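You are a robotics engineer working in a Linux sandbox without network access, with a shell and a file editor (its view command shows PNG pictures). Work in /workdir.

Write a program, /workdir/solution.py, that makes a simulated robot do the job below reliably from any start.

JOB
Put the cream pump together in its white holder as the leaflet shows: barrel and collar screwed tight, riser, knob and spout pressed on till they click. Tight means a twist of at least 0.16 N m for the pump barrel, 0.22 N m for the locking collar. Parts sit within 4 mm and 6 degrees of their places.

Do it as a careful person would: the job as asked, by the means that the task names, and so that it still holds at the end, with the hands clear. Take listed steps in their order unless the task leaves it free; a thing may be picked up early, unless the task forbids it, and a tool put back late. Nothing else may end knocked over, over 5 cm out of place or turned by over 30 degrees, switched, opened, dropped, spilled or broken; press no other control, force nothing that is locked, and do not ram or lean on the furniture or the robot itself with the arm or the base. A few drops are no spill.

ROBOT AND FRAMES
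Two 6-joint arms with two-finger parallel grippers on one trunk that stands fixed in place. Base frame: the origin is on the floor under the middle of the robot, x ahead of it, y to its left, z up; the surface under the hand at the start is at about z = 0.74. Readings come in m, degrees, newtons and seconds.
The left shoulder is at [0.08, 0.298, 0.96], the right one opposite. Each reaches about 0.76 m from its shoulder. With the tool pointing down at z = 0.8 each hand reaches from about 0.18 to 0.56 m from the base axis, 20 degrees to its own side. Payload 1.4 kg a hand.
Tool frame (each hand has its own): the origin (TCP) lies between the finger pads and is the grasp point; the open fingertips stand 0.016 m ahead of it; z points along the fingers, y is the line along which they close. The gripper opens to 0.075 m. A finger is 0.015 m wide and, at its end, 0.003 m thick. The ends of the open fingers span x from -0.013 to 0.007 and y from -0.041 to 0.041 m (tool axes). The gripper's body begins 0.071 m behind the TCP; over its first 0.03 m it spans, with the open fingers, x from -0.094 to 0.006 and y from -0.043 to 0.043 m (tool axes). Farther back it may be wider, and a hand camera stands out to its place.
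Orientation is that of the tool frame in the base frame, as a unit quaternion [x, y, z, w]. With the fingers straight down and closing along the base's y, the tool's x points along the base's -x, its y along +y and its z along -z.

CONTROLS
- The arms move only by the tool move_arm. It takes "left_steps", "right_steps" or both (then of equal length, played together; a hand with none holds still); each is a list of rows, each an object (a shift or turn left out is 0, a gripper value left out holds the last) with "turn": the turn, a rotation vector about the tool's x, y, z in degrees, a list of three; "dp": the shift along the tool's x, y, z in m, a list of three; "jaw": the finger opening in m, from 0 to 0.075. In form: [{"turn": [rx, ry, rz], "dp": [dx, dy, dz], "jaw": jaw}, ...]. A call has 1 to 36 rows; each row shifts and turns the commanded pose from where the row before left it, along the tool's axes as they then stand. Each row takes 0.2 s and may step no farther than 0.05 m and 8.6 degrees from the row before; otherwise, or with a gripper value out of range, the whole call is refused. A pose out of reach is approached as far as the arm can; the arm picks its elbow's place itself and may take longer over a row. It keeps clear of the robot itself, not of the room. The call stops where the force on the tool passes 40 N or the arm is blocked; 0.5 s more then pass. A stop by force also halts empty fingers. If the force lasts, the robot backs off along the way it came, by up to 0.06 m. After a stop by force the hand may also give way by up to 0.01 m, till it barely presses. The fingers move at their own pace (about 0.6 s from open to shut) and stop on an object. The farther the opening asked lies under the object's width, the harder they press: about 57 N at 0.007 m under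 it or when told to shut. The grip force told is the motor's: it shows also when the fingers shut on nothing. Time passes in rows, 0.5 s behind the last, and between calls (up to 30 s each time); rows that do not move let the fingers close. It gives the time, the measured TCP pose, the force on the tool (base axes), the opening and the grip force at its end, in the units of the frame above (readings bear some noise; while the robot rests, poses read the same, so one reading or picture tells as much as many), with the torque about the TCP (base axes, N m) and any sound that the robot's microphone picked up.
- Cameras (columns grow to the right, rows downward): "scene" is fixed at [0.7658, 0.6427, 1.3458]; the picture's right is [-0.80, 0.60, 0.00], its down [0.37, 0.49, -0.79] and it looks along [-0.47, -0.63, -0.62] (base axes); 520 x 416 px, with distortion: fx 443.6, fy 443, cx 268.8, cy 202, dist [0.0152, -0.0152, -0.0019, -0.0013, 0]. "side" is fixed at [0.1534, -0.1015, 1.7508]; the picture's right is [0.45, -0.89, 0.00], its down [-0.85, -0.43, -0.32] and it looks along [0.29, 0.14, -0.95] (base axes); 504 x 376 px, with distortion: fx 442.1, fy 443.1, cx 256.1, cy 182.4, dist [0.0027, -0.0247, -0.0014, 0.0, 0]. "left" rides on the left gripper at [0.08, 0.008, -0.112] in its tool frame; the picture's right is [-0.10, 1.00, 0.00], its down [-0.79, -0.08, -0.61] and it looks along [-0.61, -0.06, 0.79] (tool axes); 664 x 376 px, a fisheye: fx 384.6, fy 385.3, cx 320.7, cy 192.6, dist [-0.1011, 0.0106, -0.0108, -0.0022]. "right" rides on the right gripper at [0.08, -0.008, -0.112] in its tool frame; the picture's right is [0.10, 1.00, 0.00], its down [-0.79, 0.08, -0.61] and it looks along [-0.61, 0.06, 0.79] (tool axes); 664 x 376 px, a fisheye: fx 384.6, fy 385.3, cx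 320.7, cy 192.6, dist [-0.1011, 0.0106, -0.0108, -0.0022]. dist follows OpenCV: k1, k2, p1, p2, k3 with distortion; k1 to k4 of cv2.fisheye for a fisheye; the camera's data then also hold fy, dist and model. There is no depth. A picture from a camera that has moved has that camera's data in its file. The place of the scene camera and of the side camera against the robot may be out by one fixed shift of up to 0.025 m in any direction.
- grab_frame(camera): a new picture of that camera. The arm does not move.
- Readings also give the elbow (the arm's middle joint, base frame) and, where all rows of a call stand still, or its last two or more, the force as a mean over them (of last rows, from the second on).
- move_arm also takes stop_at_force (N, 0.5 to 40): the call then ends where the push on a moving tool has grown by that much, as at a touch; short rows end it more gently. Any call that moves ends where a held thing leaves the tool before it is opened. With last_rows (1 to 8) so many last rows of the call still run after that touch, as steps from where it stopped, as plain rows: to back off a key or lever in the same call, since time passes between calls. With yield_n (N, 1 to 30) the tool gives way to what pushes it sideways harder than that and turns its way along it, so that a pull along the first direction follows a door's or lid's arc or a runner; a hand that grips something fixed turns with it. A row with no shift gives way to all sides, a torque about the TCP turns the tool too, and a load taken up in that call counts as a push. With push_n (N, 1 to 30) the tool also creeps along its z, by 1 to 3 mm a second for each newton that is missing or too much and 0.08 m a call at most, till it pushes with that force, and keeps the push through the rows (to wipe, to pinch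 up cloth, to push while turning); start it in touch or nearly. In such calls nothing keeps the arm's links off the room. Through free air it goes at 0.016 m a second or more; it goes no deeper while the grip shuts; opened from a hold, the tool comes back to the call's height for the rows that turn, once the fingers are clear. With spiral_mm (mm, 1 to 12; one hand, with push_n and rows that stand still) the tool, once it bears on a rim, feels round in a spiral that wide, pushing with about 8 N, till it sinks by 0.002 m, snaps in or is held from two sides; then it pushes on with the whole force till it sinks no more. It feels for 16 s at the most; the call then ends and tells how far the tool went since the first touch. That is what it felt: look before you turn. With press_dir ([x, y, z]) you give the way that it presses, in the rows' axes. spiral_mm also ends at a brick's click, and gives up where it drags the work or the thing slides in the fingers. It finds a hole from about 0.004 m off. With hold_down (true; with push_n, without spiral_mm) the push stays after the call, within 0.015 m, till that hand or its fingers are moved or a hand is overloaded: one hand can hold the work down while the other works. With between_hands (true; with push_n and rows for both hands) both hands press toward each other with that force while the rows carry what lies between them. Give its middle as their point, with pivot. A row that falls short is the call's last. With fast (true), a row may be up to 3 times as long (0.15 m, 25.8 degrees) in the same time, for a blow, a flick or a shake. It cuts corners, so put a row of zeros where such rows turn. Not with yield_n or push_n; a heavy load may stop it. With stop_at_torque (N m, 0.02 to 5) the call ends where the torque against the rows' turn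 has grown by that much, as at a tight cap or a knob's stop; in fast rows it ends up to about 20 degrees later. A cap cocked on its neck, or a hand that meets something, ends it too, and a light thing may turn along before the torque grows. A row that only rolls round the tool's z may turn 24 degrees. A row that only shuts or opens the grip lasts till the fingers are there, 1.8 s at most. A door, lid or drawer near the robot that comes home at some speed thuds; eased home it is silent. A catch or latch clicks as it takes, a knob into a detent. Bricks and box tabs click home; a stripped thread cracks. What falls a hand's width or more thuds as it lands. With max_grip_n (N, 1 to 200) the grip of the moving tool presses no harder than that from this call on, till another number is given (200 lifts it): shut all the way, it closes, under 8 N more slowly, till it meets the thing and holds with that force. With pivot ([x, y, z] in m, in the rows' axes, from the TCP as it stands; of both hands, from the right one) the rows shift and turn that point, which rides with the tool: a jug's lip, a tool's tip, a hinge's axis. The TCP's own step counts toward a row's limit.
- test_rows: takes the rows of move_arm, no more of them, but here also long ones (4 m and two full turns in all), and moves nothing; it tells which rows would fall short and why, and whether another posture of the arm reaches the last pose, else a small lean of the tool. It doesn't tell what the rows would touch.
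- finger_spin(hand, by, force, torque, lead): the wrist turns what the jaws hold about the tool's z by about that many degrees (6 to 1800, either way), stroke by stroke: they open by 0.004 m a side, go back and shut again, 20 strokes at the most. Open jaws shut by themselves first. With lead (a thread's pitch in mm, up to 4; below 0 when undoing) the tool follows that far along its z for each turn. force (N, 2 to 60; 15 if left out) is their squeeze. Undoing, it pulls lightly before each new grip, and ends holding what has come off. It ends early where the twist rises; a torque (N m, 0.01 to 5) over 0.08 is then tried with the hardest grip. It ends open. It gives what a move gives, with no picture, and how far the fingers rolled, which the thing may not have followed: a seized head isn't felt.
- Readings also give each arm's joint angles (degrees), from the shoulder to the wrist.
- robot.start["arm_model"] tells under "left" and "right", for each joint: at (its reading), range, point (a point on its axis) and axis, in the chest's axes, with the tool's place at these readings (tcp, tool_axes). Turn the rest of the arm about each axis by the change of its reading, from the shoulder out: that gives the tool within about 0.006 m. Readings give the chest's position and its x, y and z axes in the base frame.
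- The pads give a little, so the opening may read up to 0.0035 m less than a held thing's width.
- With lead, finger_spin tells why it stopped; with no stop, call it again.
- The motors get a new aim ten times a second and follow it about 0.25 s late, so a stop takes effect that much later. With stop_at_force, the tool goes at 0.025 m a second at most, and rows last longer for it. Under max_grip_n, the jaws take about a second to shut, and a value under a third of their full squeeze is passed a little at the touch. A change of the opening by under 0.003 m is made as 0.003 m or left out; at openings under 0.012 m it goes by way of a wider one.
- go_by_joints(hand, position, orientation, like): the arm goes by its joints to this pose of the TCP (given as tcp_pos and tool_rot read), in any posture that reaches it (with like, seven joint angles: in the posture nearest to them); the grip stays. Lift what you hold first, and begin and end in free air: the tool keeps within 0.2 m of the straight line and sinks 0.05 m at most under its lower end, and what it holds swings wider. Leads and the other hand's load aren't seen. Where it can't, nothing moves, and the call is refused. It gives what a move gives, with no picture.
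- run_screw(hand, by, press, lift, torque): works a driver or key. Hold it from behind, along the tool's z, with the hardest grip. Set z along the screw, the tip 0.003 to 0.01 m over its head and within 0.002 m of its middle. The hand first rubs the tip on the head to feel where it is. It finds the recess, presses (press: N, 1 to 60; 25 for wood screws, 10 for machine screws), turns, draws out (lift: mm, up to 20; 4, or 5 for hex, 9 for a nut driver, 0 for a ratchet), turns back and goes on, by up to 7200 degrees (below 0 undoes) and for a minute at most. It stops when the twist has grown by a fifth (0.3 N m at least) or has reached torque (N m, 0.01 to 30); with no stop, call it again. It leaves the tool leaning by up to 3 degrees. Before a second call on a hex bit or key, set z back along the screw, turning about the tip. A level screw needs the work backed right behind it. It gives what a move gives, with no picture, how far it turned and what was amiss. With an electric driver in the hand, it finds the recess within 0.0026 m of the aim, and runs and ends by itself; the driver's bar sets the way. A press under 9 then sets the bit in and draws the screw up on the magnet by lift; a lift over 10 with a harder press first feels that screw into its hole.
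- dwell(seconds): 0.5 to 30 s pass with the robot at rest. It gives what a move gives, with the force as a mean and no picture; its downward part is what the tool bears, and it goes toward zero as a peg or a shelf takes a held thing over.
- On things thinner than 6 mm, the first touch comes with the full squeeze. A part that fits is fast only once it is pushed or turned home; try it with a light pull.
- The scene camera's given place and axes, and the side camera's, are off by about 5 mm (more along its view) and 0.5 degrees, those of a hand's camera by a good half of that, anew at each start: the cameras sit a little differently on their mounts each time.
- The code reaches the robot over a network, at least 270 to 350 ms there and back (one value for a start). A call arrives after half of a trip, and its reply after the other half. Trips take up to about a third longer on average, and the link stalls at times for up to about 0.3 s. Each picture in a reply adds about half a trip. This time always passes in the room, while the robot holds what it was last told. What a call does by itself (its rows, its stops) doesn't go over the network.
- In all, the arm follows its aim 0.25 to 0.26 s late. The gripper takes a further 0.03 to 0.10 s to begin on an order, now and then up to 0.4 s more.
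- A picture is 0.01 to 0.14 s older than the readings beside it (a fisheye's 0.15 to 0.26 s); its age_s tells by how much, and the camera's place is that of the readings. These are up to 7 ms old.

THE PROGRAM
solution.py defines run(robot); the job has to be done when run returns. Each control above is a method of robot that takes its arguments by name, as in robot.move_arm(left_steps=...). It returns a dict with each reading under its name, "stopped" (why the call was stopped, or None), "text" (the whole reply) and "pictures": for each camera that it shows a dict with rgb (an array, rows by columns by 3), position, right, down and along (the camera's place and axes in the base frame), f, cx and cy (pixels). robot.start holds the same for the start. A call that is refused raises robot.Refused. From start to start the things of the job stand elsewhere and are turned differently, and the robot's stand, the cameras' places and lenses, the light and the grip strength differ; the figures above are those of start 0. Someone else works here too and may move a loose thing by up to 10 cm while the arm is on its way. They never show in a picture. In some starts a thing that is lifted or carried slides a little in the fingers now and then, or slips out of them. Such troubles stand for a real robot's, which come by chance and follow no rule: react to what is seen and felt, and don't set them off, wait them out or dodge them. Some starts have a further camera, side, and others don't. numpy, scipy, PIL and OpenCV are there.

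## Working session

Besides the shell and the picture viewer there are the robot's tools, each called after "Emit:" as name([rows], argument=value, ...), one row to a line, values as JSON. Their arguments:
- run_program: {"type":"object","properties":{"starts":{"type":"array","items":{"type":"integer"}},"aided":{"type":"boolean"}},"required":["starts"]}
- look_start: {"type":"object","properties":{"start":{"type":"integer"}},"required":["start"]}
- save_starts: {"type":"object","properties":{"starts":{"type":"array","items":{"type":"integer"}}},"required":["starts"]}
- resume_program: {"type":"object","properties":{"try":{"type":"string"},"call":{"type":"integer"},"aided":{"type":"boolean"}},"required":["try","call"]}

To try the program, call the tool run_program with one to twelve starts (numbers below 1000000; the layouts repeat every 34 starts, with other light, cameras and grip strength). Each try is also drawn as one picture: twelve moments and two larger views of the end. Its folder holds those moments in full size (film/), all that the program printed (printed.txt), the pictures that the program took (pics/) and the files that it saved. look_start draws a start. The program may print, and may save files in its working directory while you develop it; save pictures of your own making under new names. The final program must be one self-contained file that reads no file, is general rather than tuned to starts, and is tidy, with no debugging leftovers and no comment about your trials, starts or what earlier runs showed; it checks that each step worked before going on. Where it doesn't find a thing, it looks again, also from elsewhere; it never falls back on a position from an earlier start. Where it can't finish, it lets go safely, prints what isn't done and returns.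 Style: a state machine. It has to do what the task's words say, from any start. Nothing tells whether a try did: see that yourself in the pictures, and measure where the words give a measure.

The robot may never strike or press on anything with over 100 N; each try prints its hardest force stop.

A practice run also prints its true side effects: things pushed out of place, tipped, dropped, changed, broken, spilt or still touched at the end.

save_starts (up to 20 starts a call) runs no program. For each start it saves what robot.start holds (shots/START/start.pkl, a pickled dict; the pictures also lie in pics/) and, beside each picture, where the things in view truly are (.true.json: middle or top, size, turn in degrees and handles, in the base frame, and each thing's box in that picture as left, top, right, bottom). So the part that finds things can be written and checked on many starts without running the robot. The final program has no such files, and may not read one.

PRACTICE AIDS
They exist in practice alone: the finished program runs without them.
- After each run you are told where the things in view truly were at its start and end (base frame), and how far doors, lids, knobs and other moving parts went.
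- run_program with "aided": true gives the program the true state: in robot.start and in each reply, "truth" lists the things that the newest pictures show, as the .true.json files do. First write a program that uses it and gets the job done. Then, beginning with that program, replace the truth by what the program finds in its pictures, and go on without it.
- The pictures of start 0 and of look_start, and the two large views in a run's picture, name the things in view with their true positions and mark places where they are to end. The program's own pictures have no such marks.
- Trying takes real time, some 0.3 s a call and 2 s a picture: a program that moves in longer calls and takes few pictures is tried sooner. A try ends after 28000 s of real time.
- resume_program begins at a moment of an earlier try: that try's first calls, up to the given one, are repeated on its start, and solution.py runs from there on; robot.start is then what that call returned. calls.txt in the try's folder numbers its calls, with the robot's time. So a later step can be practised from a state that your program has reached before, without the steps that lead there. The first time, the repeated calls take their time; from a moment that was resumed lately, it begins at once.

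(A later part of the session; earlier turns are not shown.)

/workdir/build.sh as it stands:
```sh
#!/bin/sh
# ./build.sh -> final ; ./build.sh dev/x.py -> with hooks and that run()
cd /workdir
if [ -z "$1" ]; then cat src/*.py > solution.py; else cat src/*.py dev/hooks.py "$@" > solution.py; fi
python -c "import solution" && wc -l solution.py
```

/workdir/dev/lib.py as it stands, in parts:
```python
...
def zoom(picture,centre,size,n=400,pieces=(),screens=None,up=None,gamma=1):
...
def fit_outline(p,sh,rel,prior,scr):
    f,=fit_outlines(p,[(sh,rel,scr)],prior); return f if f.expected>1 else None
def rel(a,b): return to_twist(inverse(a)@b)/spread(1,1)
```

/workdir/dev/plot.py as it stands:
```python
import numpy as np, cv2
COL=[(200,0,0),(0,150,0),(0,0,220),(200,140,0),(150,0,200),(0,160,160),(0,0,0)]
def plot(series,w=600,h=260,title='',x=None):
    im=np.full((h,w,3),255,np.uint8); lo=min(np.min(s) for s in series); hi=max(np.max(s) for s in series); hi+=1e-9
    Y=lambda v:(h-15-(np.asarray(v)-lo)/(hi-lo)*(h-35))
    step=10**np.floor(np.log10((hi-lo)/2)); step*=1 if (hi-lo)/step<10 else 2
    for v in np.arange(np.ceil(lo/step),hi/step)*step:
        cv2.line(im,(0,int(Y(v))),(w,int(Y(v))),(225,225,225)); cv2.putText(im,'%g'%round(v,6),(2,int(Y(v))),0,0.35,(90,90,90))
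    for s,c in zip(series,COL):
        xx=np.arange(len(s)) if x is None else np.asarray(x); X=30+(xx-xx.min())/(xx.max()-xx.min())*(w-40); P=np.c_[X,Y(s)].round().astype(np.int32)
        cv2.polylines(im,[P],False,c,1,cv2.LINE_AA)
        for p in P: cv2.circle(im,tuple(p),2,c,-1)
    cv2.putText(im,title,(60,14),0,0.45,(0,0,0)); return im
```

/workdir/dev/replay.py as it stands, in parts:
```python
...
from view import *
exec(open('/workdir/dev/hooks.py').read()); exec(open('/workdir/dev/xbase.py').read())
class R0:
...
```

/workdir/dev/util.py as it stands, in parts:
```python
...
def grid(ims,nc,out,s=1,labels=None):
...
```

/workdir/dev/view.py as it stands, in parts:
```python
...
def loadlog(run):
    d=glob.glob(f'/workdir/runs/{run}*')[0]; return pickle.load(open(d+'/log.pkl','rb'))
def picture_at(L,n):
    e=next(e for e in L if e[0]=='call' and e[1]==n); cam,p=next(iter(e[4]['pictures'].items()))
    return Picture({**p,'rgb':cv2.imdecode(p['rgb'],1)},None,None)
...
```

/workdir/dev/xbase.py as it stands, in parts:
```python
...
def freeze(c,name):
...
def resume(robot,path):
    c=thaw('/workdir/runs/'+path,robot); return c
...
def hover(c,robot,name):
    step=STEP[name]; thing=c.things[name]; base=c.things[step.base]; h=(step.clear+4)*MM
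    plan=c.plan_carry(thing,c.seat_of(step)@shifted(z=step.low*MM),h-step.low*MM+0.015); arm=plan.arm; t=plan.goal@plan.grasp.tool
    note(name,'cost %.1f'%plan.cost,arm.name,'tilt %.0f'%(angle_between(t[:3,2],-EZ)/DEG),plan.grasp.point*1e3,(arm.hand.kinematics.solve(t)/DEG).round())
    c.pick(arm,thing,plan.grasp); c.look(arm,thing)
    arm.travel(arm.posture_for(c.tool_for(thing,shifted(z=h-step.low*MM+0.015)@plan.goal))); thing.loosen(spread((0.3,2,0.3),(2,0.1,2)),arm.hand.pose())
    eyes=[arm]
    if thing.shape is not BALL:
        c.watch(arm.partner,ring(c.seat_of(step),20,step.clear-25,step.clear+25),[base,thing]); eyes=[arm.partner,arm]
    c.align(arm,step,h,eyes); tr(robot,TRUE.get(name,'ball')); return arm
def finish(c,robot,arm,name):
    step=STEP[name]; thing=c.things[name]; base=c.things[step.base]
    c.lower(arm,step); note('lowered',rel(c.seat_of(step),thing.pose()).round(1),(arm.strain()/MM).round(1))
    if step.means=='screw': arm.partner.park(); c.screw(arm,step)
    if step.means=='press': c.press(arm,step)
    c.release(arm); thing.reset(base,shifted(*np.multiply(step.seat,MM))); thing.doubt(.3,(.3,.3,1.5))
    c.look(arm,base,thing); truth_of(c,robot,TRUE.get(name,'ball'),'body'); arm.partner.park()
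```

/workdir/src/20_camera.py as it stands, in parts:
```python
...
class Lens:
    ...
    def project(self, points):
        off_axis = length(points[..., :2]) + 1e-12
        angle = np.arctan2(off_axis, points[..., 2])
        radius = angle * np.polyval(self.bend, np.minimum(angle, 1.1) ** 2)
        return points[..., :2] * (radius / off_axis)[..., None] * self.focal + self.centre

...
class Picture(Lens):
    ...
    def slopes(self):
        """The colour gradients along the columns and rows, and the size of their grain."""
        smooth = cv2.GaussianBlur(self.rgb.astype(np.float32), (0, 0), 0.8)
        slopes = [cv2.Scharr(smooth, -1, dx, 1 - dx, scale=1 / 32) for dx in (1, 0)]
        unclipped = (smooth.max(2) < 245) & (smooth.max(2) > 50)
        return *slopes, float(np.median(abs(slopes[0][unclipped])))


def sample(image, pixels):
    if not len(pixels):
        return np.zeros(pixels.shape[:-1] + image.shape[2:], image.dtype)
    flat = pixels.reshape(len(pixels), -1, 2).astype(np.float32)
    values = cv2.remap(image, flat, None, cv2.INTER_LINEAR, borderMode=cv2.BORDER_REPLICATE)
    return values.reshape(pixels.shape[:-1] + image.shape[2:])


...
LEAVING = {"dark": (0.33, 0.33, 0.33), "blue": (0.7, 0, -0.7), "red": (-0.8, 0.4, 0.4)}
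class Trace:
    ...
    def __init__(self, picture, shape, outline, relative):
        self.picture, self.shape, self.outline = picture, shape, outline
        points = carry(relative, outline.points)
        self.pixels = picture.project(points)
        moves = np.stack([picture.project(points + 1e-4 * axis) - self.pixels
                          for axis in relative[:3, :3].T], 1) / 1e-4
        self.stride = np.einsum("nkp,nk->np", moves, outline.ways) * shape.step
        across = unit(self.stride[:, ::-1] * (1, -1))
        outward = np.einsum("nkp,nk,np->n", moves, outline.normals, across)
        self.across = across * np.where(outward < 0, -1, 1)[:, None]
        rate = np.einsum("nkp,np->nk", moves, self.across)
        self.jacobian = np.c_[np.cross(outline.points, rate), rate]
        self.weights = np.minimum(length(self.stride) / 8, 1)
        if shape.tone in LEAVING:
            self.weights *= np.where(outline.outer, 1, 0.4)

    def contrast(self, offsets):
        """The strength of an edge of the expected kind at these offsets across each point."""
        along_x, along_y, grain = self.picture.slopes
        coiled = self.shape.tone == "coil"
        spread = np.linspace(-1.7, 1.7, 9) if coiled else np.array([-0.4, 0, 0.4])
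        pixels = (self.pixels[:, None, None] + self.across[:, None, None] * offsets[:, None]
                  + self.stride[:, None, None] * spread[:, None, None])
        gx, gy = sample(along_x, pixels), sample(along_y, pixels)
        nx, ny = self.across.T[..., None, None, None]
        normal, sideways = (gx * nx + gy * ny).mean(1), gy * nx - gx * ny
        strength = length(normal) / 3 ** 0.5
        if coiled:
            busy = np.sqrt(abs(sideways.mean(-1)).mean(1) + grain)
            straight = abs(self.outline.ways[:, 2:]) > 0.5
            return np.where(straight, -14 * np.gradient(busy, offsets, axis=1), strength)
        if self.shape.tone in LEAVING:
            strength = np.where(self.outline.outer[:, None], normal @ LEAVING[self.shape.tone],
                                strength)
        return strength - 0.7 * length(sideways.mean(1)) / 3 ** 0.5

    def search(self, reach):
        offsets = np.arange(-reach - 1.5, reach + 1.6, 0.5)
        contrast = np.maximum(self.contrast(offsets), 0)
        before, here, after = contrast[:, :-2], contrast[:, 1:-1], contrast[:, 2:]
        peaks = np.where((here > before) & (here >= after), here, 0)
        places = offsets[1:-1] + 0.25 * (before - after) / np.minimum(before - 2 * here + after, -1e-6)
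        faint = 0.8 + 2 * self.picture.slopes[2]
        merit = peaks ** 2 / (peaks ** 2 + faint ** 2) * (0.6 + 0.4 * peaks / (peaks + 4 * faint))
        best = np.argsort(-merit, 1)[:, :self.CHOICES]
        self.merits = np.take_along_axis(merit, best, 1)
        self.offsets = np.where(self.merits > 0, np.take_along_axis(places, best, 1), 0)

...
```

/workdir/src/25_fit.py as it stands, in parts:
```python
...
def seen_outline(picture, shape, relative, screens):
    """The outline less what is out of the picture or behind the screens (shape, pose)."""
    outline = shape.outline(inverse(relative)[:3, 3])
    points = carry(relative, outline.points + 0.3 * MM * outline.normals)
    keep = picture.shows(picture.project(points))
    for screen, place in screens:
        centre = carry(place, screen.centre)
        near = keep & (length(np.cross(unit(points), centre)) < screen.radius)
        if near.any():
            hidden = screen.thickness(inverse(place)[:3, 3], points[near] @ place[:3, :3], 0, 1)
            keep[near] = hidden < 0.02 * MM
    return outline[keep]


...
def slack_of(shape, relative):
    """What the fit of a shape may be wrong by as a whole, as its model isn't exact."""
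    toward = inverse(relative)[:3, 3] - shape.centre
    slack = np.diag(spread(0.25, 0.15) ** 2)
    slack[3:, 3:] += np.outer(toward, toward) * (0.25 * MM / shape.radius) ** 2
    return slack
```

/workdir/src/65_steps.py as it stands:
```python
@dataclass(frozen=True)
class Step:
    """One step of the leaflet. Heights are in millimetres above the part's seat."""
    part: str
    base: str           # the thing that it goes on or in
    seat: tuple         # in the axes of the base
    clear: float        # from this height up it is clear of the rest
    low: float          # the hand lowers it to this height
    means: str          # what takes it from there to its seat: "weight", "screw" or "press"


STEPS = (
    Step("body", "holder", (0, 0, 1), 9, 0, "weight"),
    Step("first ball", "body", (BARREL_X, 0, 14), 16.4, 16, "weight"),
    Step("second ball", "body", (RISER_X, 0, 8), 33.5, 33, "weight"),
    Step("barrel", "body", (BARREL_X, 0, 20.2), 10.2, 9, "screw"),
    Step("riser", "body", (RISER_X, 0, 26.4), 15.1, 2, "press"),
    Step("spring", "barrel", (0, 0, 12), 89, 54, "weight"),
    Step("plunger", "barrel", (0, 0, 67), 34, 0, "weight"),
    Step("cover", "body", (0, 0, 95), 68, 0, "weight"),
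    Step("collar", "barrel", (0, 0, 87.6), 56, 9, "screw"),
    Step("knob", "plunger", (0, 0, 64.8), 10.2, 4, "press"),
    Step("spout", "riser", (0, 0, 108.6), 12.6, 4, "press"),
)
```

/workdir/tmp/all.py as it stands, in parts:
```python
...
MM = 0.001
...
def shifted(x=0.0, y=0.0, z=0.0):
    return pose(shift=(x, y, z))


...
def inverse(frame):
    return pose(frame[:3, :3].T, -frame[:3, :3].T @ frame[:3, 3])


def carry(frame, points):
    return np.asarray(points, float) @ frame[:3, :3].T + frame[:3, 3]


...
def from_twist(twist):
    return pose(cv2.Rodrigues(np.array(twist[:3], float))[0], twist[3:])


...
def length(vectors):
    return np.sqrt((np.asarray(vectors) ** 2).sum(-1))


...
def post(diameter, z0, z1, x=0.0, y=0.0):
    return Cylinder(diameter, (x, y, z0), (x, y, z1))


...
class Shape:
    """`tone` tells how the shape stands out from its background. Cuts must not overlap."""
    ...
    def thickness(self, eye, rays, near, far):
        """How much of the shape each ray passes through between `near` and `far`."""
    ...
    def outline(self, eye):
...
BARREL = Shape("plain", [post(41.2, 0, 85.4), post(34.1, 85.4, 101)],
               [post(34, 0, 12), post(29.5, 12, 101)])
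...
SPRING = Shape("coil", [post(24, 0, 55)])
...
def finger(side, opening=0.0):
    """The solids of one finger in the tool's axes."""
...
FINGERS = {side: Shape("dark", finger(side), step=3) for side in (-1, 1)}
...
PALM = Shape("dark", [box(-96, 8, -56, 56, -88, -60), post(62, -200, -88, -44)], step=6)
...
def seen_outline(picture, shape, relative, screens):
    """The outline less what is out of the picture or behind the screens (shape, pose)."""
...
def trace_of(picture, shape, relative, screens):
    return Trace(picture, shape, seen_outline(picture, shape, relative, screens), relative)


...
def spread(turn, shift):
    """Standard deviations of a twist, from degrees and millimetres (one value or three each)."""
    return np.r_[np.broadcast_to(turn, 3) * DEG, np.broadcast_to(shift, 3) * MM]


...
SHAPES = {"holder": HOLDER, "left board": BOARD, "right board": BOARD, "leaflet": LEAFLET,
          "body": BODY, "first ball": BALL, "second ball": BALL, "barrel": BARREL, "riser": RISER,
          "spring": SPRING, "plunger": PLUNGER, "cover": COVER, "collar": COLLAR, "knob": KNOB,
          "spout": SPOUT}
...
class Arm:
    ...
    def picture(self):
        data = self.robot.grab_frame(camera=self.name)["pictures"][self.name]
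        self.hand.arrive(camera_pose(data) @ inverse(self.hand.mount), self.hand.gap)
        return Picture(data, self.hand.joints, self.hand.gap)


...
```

View /workdir/tmp/a.png

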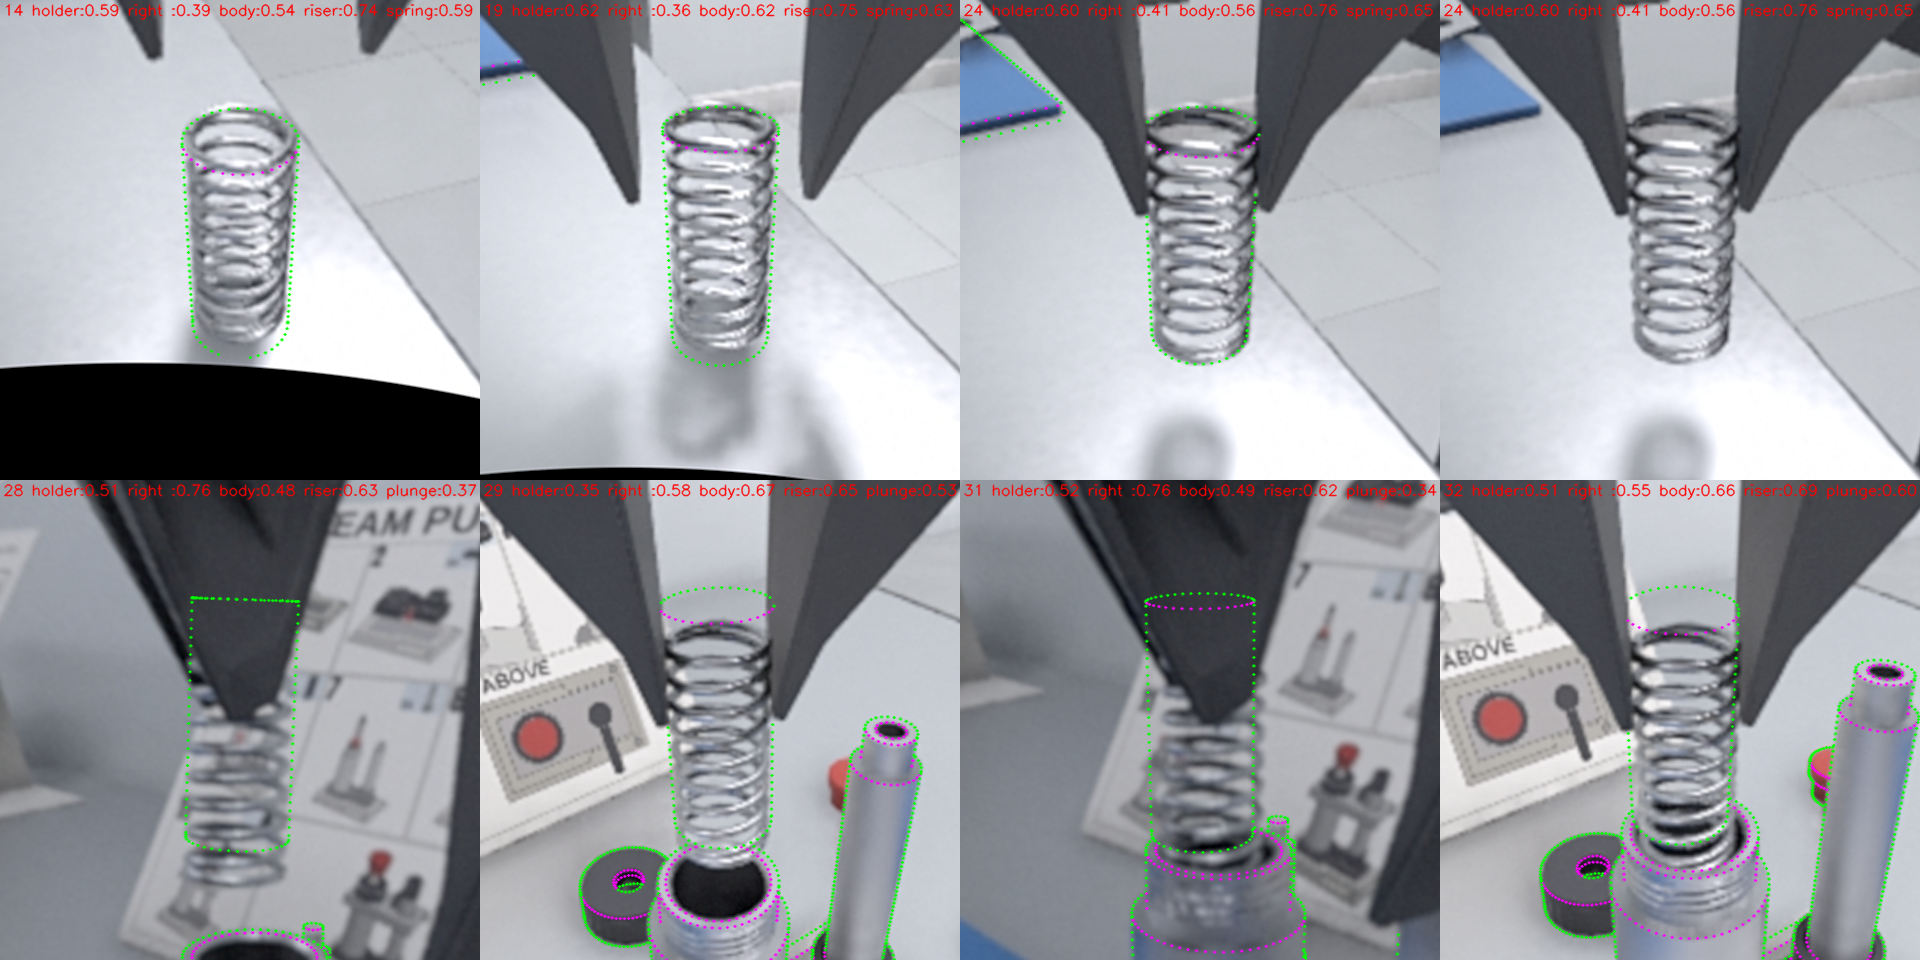

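```bash
cd /workdir && python - <<'E'
p='src/20_camera.py'; s=open(p).read()
a=s.index('    def contrast(self'); b=s.index('    def search(self')
s=s[:a]+'''    def slopes(self, offsets, strides):
        """The colour gradients across and along each point, at offsets across and strides along."""
        pixels = (self.pixels[:, None, None] + self.across[:, None, None] * offsets[:, None]
                  + self.stride[:, None, None] * np.array(strides)[:, None, None])
        gx, gy = (sample(image, pixels) for image in self.picture.slopes[:2])
        nx, ny = self.across.T[..., None, None, None]
        return gx * nx + gy * ny, gy * nx - gx * ny

    def contrast(self, offsets):
        """The strength of an edge of the expected kind at these offsets across each point."""
        normal, sideways = (slope.mean(1) for slope in self.slopes(offsets, (-0.4, 0, 0.4)))
        strength = length(normal) / 3 ** 0.5
        if self.shape.tone == "coil":
            return self.coil_contrast(offsets, strength)
        if self.shape.tone in LEAVING:
            strength = np.where(self.outline.outer[:, None], normal @ LEAVING[self.shape.tone], strength)
        return strength - 0.7 * length(sideways) / 3 ** 0.5

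    def coil_contrast(self, offsets, strength):
        """A spring ends where its turns do: it is busy within and calm without."""
        turns = abs(self.slopes(offsets, np.linspace(-1.7, 1.7, 9))[1].mean(-1)).mean(1)
        sides = -14 * np.gradient(np.sqrt(turns + self.picture.slopes[2]), offsets, axis=1)
        beyond = np.max([abs(self.slopes(offsets + gap, (0,))[0].mean((1, 3)))
                         for gap in 3 + np.arange(5) * MM * self.scale], 0)
        ends = (strength - beyond) * self.outline.outer[:, None]
        return np.where(abs(self.outline.ways[:, 2:]) > 0.5, sides, ends)

'''+s[b:]
s=s.replace('''        self.pixels = picture.project(points)
''','''        self.pixels = picture.project(points)
        self.scale = picture.focal[0] / length(carry(relative, shape.centre))
''')
s=s.replace('''            self.weights *= np.where(outline.outer, 1, 0.4)
''','''            self.weights *= np.where(outline.outer, 1, 0.4)
        elif shape.tone == "coil":
            self.weights *= outline.outer
''')
open(p,'w').write(s)
E
cd dev && cat > t22.py <<'E'
from view import *
L=loadlog('025'); ims=[]; labs=[]
for n in (14,19,24,28,29,31,32,46):
    p=picture_at(L,n); F=[e for e in L if e[0]=='fit' and e[1]==n]; e=[e for e in F if e[3]=='spring'][-1]
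    hand=inverse(e[8])@e[10]; scr=[(PALM,hand)]+[(FINGERS[s],hand@shifted(y=s*e[9]/2)) for s in (-1,1)]+[(SHAPES[f[3]],f[5]) for f in F if f[3]=='barrel']
    r0=e[5]@shifted(z=-0.007 if n>24 else 0)
    if n in (28,31): scr.append((post_shape:=Shape('dark',[post(34,30,70)]),r0))
    R=[]
    for k in range(8):
        g=r0@from_twist(np.random.default_rng(k).normal(size=6)*spread(1,2.5))
        f=fit_outline(p,SPRING,g,np.diag(spread(1.5,4)**2),scr); R.append((f.share,f.relative))
    m=max(R,key=lambda r:r[0]); print(n,np.round([r[0] for r in R],2),rel(r0,m[1])[3:].round(1),np.std([rel(r0,r[1])[3:] for r in R],0).round(1))
    ims.append(zoom(p,carry(r0,SPRING.centre),0.1,360,[(SPRING,m[1])],scr,e[8][2,:3],0.7)); labs.append(n)
grid(ims,4,'/workdir/tmp/a.png',1,labs)
E
python t22.py
```

```text
14 [0.56 0.56 0.56 0.55 0.55 0.56 0.56 0.56] [-0.9  0.3  0.3] [0.5 0.2 0.1]
19 [0.6  0.59 0.59 0.6  0.6  0.6  0.59 0.59] [ 0.8 -0.2  0. ] [0.4 0.1 0. ]
24 [0.65 0.64 0.63 0.64 0.64 0.64 0.65 0.64] [-0.1 -0.1 -0.6] [0.6 0.3 0.9]
28 [0.58 0.59 0.58 0.57 0.57 0.59 0.57 0.57] [ 1.1  1.1 -2. ] [0.7 1.  0.4]
29 [0.5  0.48 0.38 0.47 0.47 0.51 0.47 0.5 ] [ 3.9 -1.1 -1.8] [1.5 0.6 1.4]
31 [0.54 0.54 0.53 0.54 0.54 0.55 0.49 0.52] [2.1 2.8 0.3] [0.7 0.9 1.8]
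32 [0.49 0.49 0.43 0.41 0.55 0.5  0.49 0.5 ] [ 8.2 -3.9 -5.9] [4.4 1.9 1.4]
46 [0.5  0.5  0.47 0.49 0.57 0.49 0.52 0.52] [ 7.4 -4.2 -8.3] [3.7 2.  2.1]
```

View /workdir/tmp/a.png

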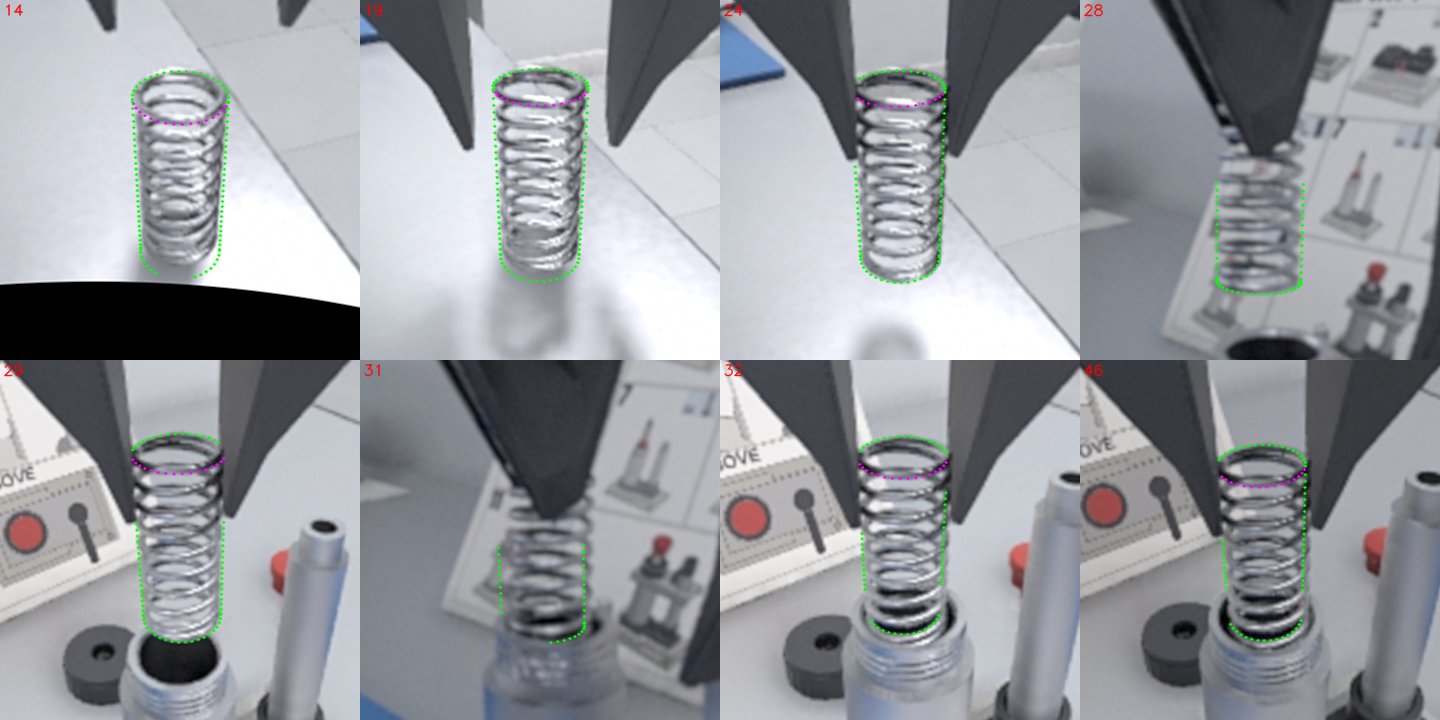

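```bash
cd /workdir/dev && cat > t23.py <<'E'
from view import *
L=loadlog('025'); ims=[]; labs=[]
for n in (14,19,24):
    p=picture_at(L,n); F=[e for e in L if e[0]=='fit' and e[1]==n]; e=[e for e in F if e[3]=='spring'][-1]
    print(n,'cam',e[8][:3,3]*1e3,'spring in hand',(inverse(e[10])@e[8]@e[5])[:3,3]*1e3,'world',(e[8]@e[5])[:3,3]*1e3,[(f[3],rel(f[4],f[5]).round(1)[3:].tolist()) for f in F[:4]])
    ims.append(zoom(p,carry(e[5],(0,0,0.01)),0.06,400,[],None,e[8][2,:3],1.6)); labs.append(n)
grid(ims,3,'/workdir/tmp/a.png',1,labs)
E
python t23.py
```

```text
14 cam [342.012 188.531 889.091] spring in hand [40.244  4.432 84.852] world [297.982  67.547 740.53 ] [('holder', [-1.7, -4.8, 3.1]), ('right board', [-1.6, -3.9, 2.3]), ('body', [-0.4, -3.5, 2.0]), ('riser', [-0.5, -3.8, 2.1])]
19 cam [346.018 182.047 850.762] spring in hand [23.885  0.318 49.618] world [298.507  66.626 739.671] [('holder', [-3.3, -1.4, 1.2]), ('right board', [-1.5, 1.2, -0.2]), ('body', [-1.7, 0.1, 0.3]), ('riser', [-1.9, -0.0, 0.3])]
24 cam [345.974 182.792 877.542] spring in hand [16.532  0.583 54.913] world [295.63   59.63  764.407] [('holder', [-3.1, -1.4, 2.6]), ('right board', [0.1, 2.0, -0.0]), ('body', [-1.6, -0.0, 1.5]), ('riser', [-1.7, -0.0, 1.5])]
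```

View /workdir/tmp/a.png

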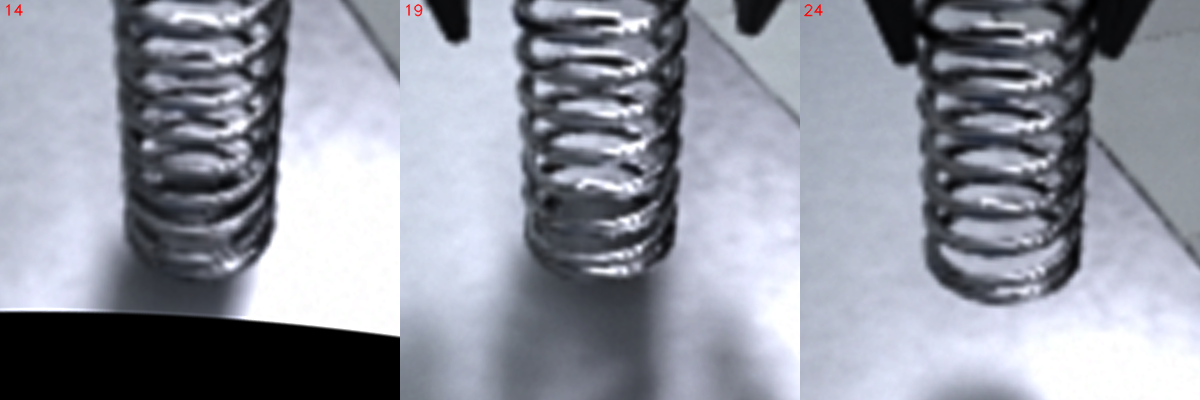

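```bash
cd /workdir/dev && cat > t23.py <<'E'
from view import *
L=loadlog('025'); ims=[]; labs=[]
for n in (14,19,24):
    p=picture_at(L,n); F=[e for e in L if e[0]=='fit' and e[1]==n]; e=[e for e in F if e[3]=='spring'][-1]
    r=next(c for c in L if c[0]=='call' and c[1]==n)[4]
    print(n,[(t['centre'],t['size']) for t in r['truth'] if 'spring' in t['name']])
    hand=inverse(e[8])@e[10]; scr=[(PALM,hand)]+[(FINGERS[s],hand@shifted(y=s*e[9]/2)) for s in (-1,1)]
    im=cv2.resize(p.rgb,None,fx=1.4,fy=1.4,interpolation=cv2.INTER_CUBIC)
    for f in F:
        o=seen_outline(p,SHAPES[f[3]],f[4],scr)
        for u in (p.project(carry(f[4],o.points))+.5)*1.4-.5: cv2.circle(im,tuple((u*16).astype(int)),10,(0,255,0),-1,cv2.LINE_AA,4)
    o=seen_outline(p,Shape('dark',finger(-1,e[9]/MM)+finger(1,e[9]/MM)),hand,[(PALM,hand)])
    for u in (p.project(carry(hand,o.points))+.5)*1.4-.5: cv2.circle(im,tuple((u*16).astype(int)),10,(255,0,0),-1,cv2.LINE_AA,4)
    ims.append(im); labs.append(n)
grid(ims[1:],2,'/workdir/tmp/a.png',1,labs[1:])
E
python t23.py
```

```text
14 [([0.296, 0.065, 0.767], [0.024, 0.024, 0.055])]
19 [([0.296, 0.065, 0.767], [0.024, 0.024, 0.055])]
24 [([0.296, 0.065, 0.794], [0.024, 0.024, 0.055])]
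```

View /workdir/tmp/a.png

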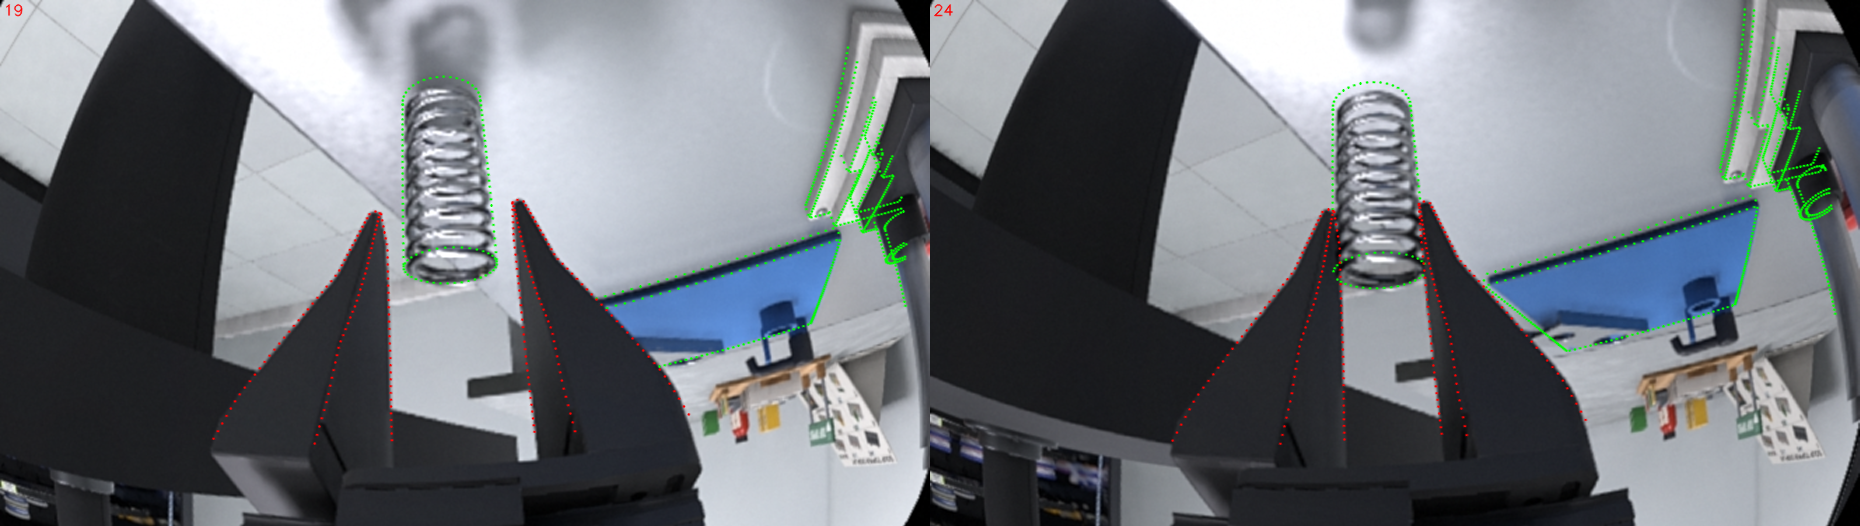

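```bash
cd /workdir/dev && cat > t24.py <<'E'
from view import *
from plot import plot
L=loadlog('025'); ims=[]
for n in (24,28):
    p=picture_at(L,n); F=[e for e in L if e[0]=='fit' and e[1]==n]; e=[e for e in F if e[3]=='spring'][-1]
    r0=e[5]@shifted(z=-0.009 if n>24 else 0); t=trace_of(p,SPRING,r0,[]); o=np.arange(-8,8,.5)
    turns=abs(t.slopes(o,np.linspace(-1.7,1.7,9))[1].mean(-1)).mean(1); st=(abs(t.outline.ways[:,2])>.5)&(t.outline.points[:,2]<0.03)
    a=st&(t.outline.normals@t.outline.normals[st][0]>0); b=st&~a
    print(n,t.scale*MM,p.slopes[2]); ims.append(plot([turns[a].mean(0),turns[b].mean(0),t.contrast(o)[a].mean(0),t.contrast(o)[b].mean(0)],x=o,title=str(n)+' x -8..7.5'))
grid(ims,2,'/workdir/tmp/a.png')
E
python t24.py
```

```text
24 2.4413916890054854 0.5910124778747559
28 1.7879356570181613 0.5519094467163086
```

View /workdir/tmp/a.png

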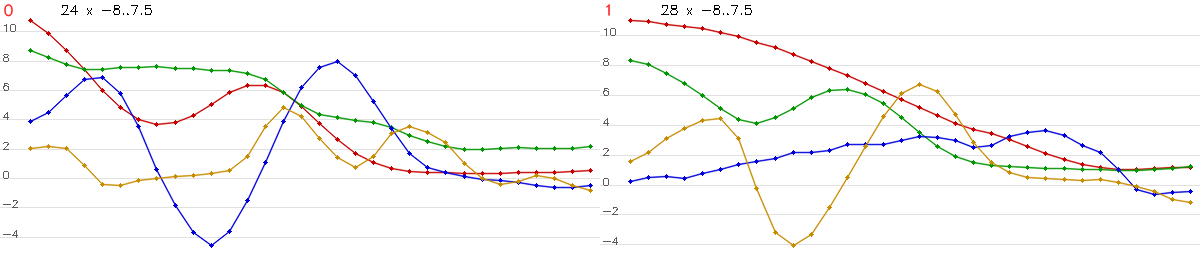

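```bash
cd /workdir && python - <<'E'
p='src/25_fit.py'; s=open(p).read()
s=s.replace('''    return slack
''','''    return slack * (16 if shape.tone == "coil" else 1)
''')
open(p,'w').write(s)
p='src/65_steps.py'; s=open(p).read()
s=s.replace('(0, 0, 12), 89, 54,','(0, 0, 12), 89, 62,')
open(p,'w').write(s)
p='dev/xbase.py'; s=open(p).read()
s=s.replace("eyes=[arm.partner,arm]","eyes=[arm,arm.partner]")
open(p,'w').write(s)
E
cat > dev/x4.py <<'E'
def experiment(robot):
    c=resume(robot,'025_start0/snap_riser.pkl'); T=c.things
    for n in ('spring','plunger'):
        arm=hover(c,robot,n); freeze(c,n+'_hover')
        finish(c,robot,arm,n); freeze(c,n)
E
./build.sh dev/xbase.py dev/x4.py
```

```text
1673 solution.py
```

Emit:
resume_program(try="025_start0", call=322, aided=true)

```text
start 0: the program ran to its end; ended at 644 s after 93 calls; force stops 0; side effects: none; picture: runs/026_start0/film.png
truly, at the start (base frame, m): valve body middle [0.329, 0.316, 0.767], turned -8.0 degrees; valve ball middle [0.53, 0.302, 0.755], turned 159.0 degrees; valve ball middle [0.406, 0.387, 0.747], turned 130.0 degrees; return spring middle [0.296, 0.065, 0.767], turned -22.0 degrees; pump plunger middle [0.62, 0.127, 0.777], turned 12.0 degrees; cover plate middle [0.347, -0.291, 0.754], turned 133.0 degrees; pump barrel middle [0.465, 0.327, 0.798], turned -75.0 degrees; riser tube middle [0.452, -0.24, 0.808], turned -81.0 degrees; locking collar middle [0.6, 0.008, 0.75], turned -3.0 degrees; pump knob middle [0.596, -0.149, 0.752], turned 122.0 degrees; pump spout middle [0.465, -0.313, 0.779], turned -81.0 degrees; drying board middle [0.448, 0.245, 0.752], turned -90.0 degrees; drying board middle [0.403, -0.248, 0.76], turned -81.0 degrees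; red plug middle [0.384, 0.558, 0.747], turned -90.0 degrees; green plug middle [0.3, 0.558, 0.747], turned -90.0 degrees; yellow price ticket middle [0.45, -0.729, 0.77], turned -90.0 degrees
truly, at the end (base frame, m): valve body middle [0.488, 0.001, 0.768], turned -90.0 degrees; return spring middle [0.488, 0.031, 0.805], turned 41.0 degrees; pump plunger middle [0.487, 0.03, 0.87], turned -10.0 degrees; cover plate middle [0.347, -0.291, 0.754], turned 133.0 degrees; pump barrel middle [0.488, 0.03, 0.819], turned -141.0 degrees; riser tube middle [0.488, -0.034, 0.835], turned -76.0 degrees; locking collar middle [0.6, 0.008, 0.75], turned -3.0 degrees; pump knob middle [0.596, -0.149, 0.752], turned 122.0 degrees; pump spout middle [0.465, -0.313, 0.779], turned -81.0 degrees; drying board middle [0.448, 0.245, 0.752], turned -90.0 degrees; drying board middle [0.403, -0.248, 0.76], turned -81.0 degrees; leaflet middle [0.77, 0.115, 0.873], turned -86.0 degrees
0 spring cost 1.6 left tilt 30 [ 0.  0. 45.] [-35.  35.  82.  35.  -8. -18.]
17     l ['0.60/60', '0.51/38'] [ -1.09  -2.54 121.84]
18     r ['0.46/72', '0.38/23'] [ -1.03  -2.57 121.93]
21     l ['0.65/69', '0.53/34'] [ -1.11   3.2  104.82]
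22     r ['0.43/73', '0.49/26'] [ -2.34  -0.96 100.15]
28     l ['0.58/64', '0.52/37'] [  1.47   3.14 110.25]
29     r ['0.42/77', '0.41/25'] [  1.49   3.17 110.2 ]
31     l ['0.63/68', '0.50/35'] [  0.33   3.54 107.03]
32     r ['0.44/74', '0.46/26'] [ -1.31  -1.6  100.74]
37    truth return spring [0.488, 0.03, 0.908] 72.0 1 [0.88, 0.936]
37 SNAP spring_hover
45 lowered [-0.1 -0.3 -0.  -0.6  1.  60.6] [-1.1  0.8  1.5]
49     l ['0.54/75', '0.00/0'] [-0.  0. 12.]
50    truth valve body [0.488, 0.001, 0.768] -90.0 0 [0.748, 0.789]
50    truth return spring [0.488, 0.031, 0.805] 41.0 0 [0.778, 0.833]
51 SNAP spring
51 plunger cost 2.0 left tilt 30 [ 0.  0. 53.] [-31.  35.  82.  35.   8.  11.]
67     l ['0.56/51', '0.64/88'] [ -2.35   1.48 120.67]
68     r ['0.46/72', '0.69/43'] [ -2.49   1.42 120.68]
74     l ['0.56/64', '0.67/88'] [  1.11   0.07 105.25]
75     r ['0.44/65', '0.69/44'] [  0.82  -0.16 105.47]
79    truth pump plunger [0.488, 0.029, 0.91] -10.0 1 [0.872, 0.947]
79 SNAP plunger_hover
88 lowered [ 0.1  0.1 -0.  -1.3 -0.9 -1.7] [-0.6  1.   1.3]
91     l ['0.61/75', '0.59/39'] [ 0.03 -0.15 63.98]
92    truth valve body [0.488, 0.001, 0.768] -90.0 0 [0.748, 0.789]
92    truth pump plunger [0.487, 0.03, 0.87] -10.0 0 [0.833, 0.908]
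93 SNAP plunger
```

```bash
cd /workdir/dev && python view.py 026 21,22,22p,32,67,68,68p,75 barrel 0.2
```

```text
(no output)
```

View /workdir/tmp/a.png

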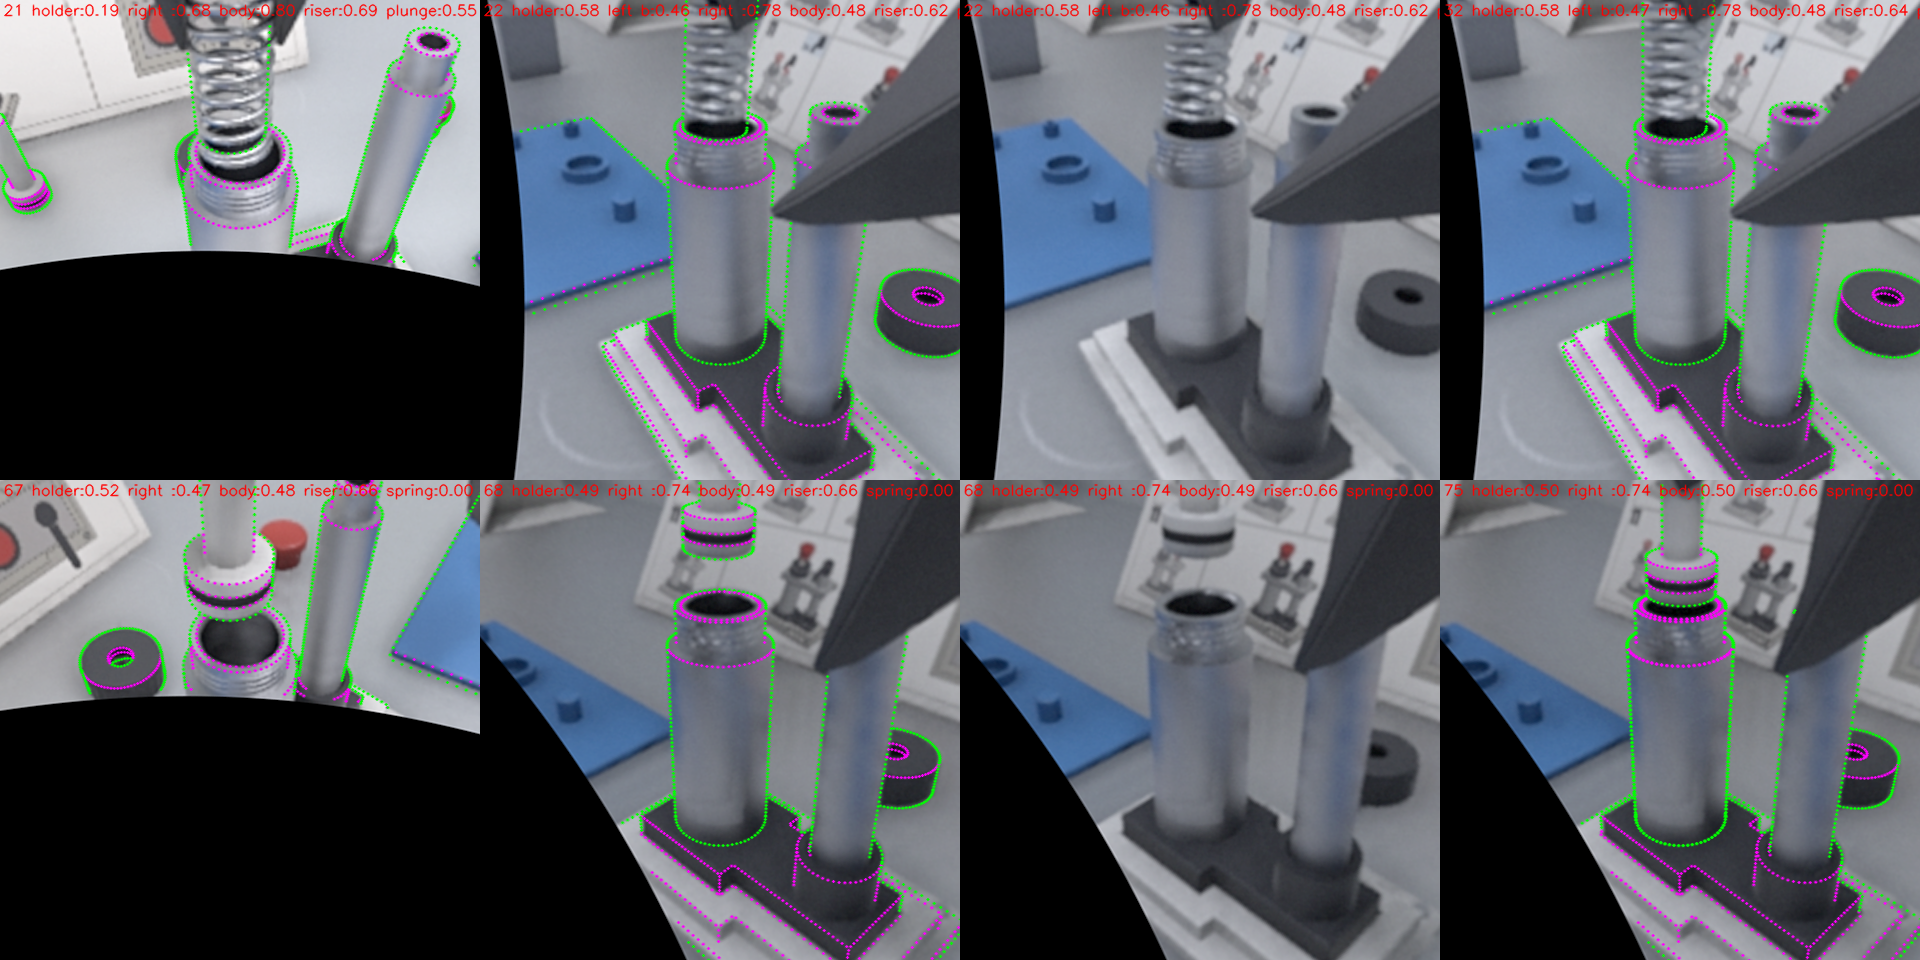

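```bash
cd /workdir && python - <<'E'
p='src/25_fit.py'; s=open(p).read()
s=s.replace('''            hidden = screen.thickness(inverse(place)[:3, 3], points[near] @ place[:3, :3], 0, 1)
''','''            far = 2 if shape is SPRING and screen is BARREL else 1      # its mouth looks like a turn
            hidden = screen.thickness(inverse(place)[:3, 3], points[near] @ place[:3, :3], 0, far)
''')
open(p,'w').write(s)
p='src/65_steps.py'; s=open(p).read()
s=s.replace('(0, 0, 12), 89, 62,','(0, 0, 10), 91, 62,').replace('(0, 0, 67), 34','(0, 0, 64.8), 36.2').replace('95), 68','95), 55').replace('87.6), 56','87.6), 52.5')
open(p,'w').write(s)
E
cat > dev/x4.py <<'E'
def experiment(robot):
    c=resume(robot,'026_start0/snap_plunger.pkl'); T=c.things
    for n in ('cover','collar','knob','spout'):
        arm=hover(c,robot,n); freeze(c,n+'_hover')
        finish(c,robot,arm,n); freeze(c,n)
E
./build.sh dev/xbase.py dev/x4.py
```

```text
1674 solution.py
```

Emit:
resume_program(try="026_start0", call=415, aided=true)

```text
start 0: the program ran to its end; ended at 718 s after 46 calls; force stops 0; side effects: pump cover is still touched; picture: runs/027_start0/film.png
truly, at the start (base frame, m): valve body middle [0.329, 0.316, 0.767], turned -8.0 degrees; valve ball middle [0.53, 0.302, 0.755], turned 159.0 degrees; valve ball middle [0.406, 0.387, 0.747], turned 130.0 degrees; return spring middle [0.296, 0.065, 0.767], turned -22.0 degrees; pump plunger middle [0.62, 0.127, 0.777], turned 12.0 degrees; cover plate middle [0.347, -0.291, 0.754], turned 133.0 degrees; pump barrel middle [0.465, 0.327, 0.798], turned -75.0 degrees; riser tube middle [0.452, -0.24, 0.808], turned -81.0 degrees; locking collar middle [0.6, 0.008, 0.75], turned -3.0 degrees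; pump knob middle [0.596, -0.149, 0.752], turned 122.0 degrees; pump spout middle [0.465, -0.313, 0.779], turned -81.0 degrees; drying board middle [0.448, 0.245, 0.752], turned -90.0 degrees; drying board middle [0.403, -0.248, 0.76], turned -81.0 degrees; red plug middle [0.384, 0.558, 0.747], turned -90.0 degrees; green plug middle [0.3, 0.558, 0.747], turned -90.0 degrees; yellow price ticket middle [0.45, -0.729, 0.77], turned -90.0 degrees
truly, at the end (base frame, m): valve body middle [0.488, 0.001, 0.768], turned -90.0 degrees; return spring middle [0.488, 0.031, 0.805], turned 41.0 degrees; pump plunger middle [0.487, 0.03, 0.87], turned -10.0 degrees; cover plate middle [0.491, 0.001, 0.881], turned -90.0 degrees; pump barrel middle [0.488, 0.03, 0.819], turned -141.0 degrees; riser tube middle [0.488, -0.034, 0.835], turned -76.0 degrees; locking collar middle [0.6, 0.008, 0.75], turned -3.0 degrees; pump knob middle [0.596, -0.149, 0.752], turned 122.0 degrees; pump spout middle [0.465, -0.313, 0.779], turned -81.0 degrees; drying board middle [0.448, 0.245, 0.752], turned -90.0 degrees; drying board middle [0.403, -0.248, 0.76], turned -81.0 degrees; leaflet middle [0.77, 0.115, 0.873], turned -86.0 degrees
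0 cover cost 3.8 right tilt 30 [3. 0. 8.] [ 31.  48.  64.  52. -26. -56.]
14     r ['0.43/2', '0.45/204'] [  5.65   7.89 170.88]
15     l ['0.78/4', '0.72/82'] [  5.56   8.04 170.57]
21     r ['0.53/3', '0.46/200'] [ -0.74   0.09 153.34]
22     l ['0.78/4', '0.71/96'] [ -1.4   -0.02 153.04]
25     r ['0.62/2', '0.46/200'] [ -1.02   0.98 154.17]
26     l ['0.79/4', '0.70/95'] [ -1.32   0.91 154.05]
29     r ['0.54/3', '0.46/202'] [ -0.62   0.58 153.2 ]
30     l ['0.79/4', '0.70/96'] [ -0.85   0.54 153.22]
33    truth cover plate [0.49, 0.0, 0.909] -90.0 0 [0.902, 0.916]
33 SNAP cover_hover
38   feel at [ 0.2  0.3 -0.2 -1.   0.  31. ] strain [-0.4  0.7  5.3]
46   -> False [-0.   0.7 -0.4  0.4  2.2 31.4]
46 Traceback (most recent call last):
  File "solution.py", line 1613, in run
    try: experiment(robot)
         ~~~~~~~~~~^^^^^^^
  File "solution.py", line 1674, in experiment
    finish(c,robot,arm,n); freeze(c,n)
    ~~~~~~^^^^^^^^^^^^^^^
  File "solution.py", line 1665, in finish
    c.lower(arm,step); note('lowered',rel(c.seat_of(step),thing.pose()).round(1),(arm.strain()/MM).round(1))
    ~~~~~~~^^^^^^^^^^
  File "solution.py", line 1447, in lower
    raise Setback(f"the {step.part} does not go in")
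<run_path>.Setback: the cover does not go in
```

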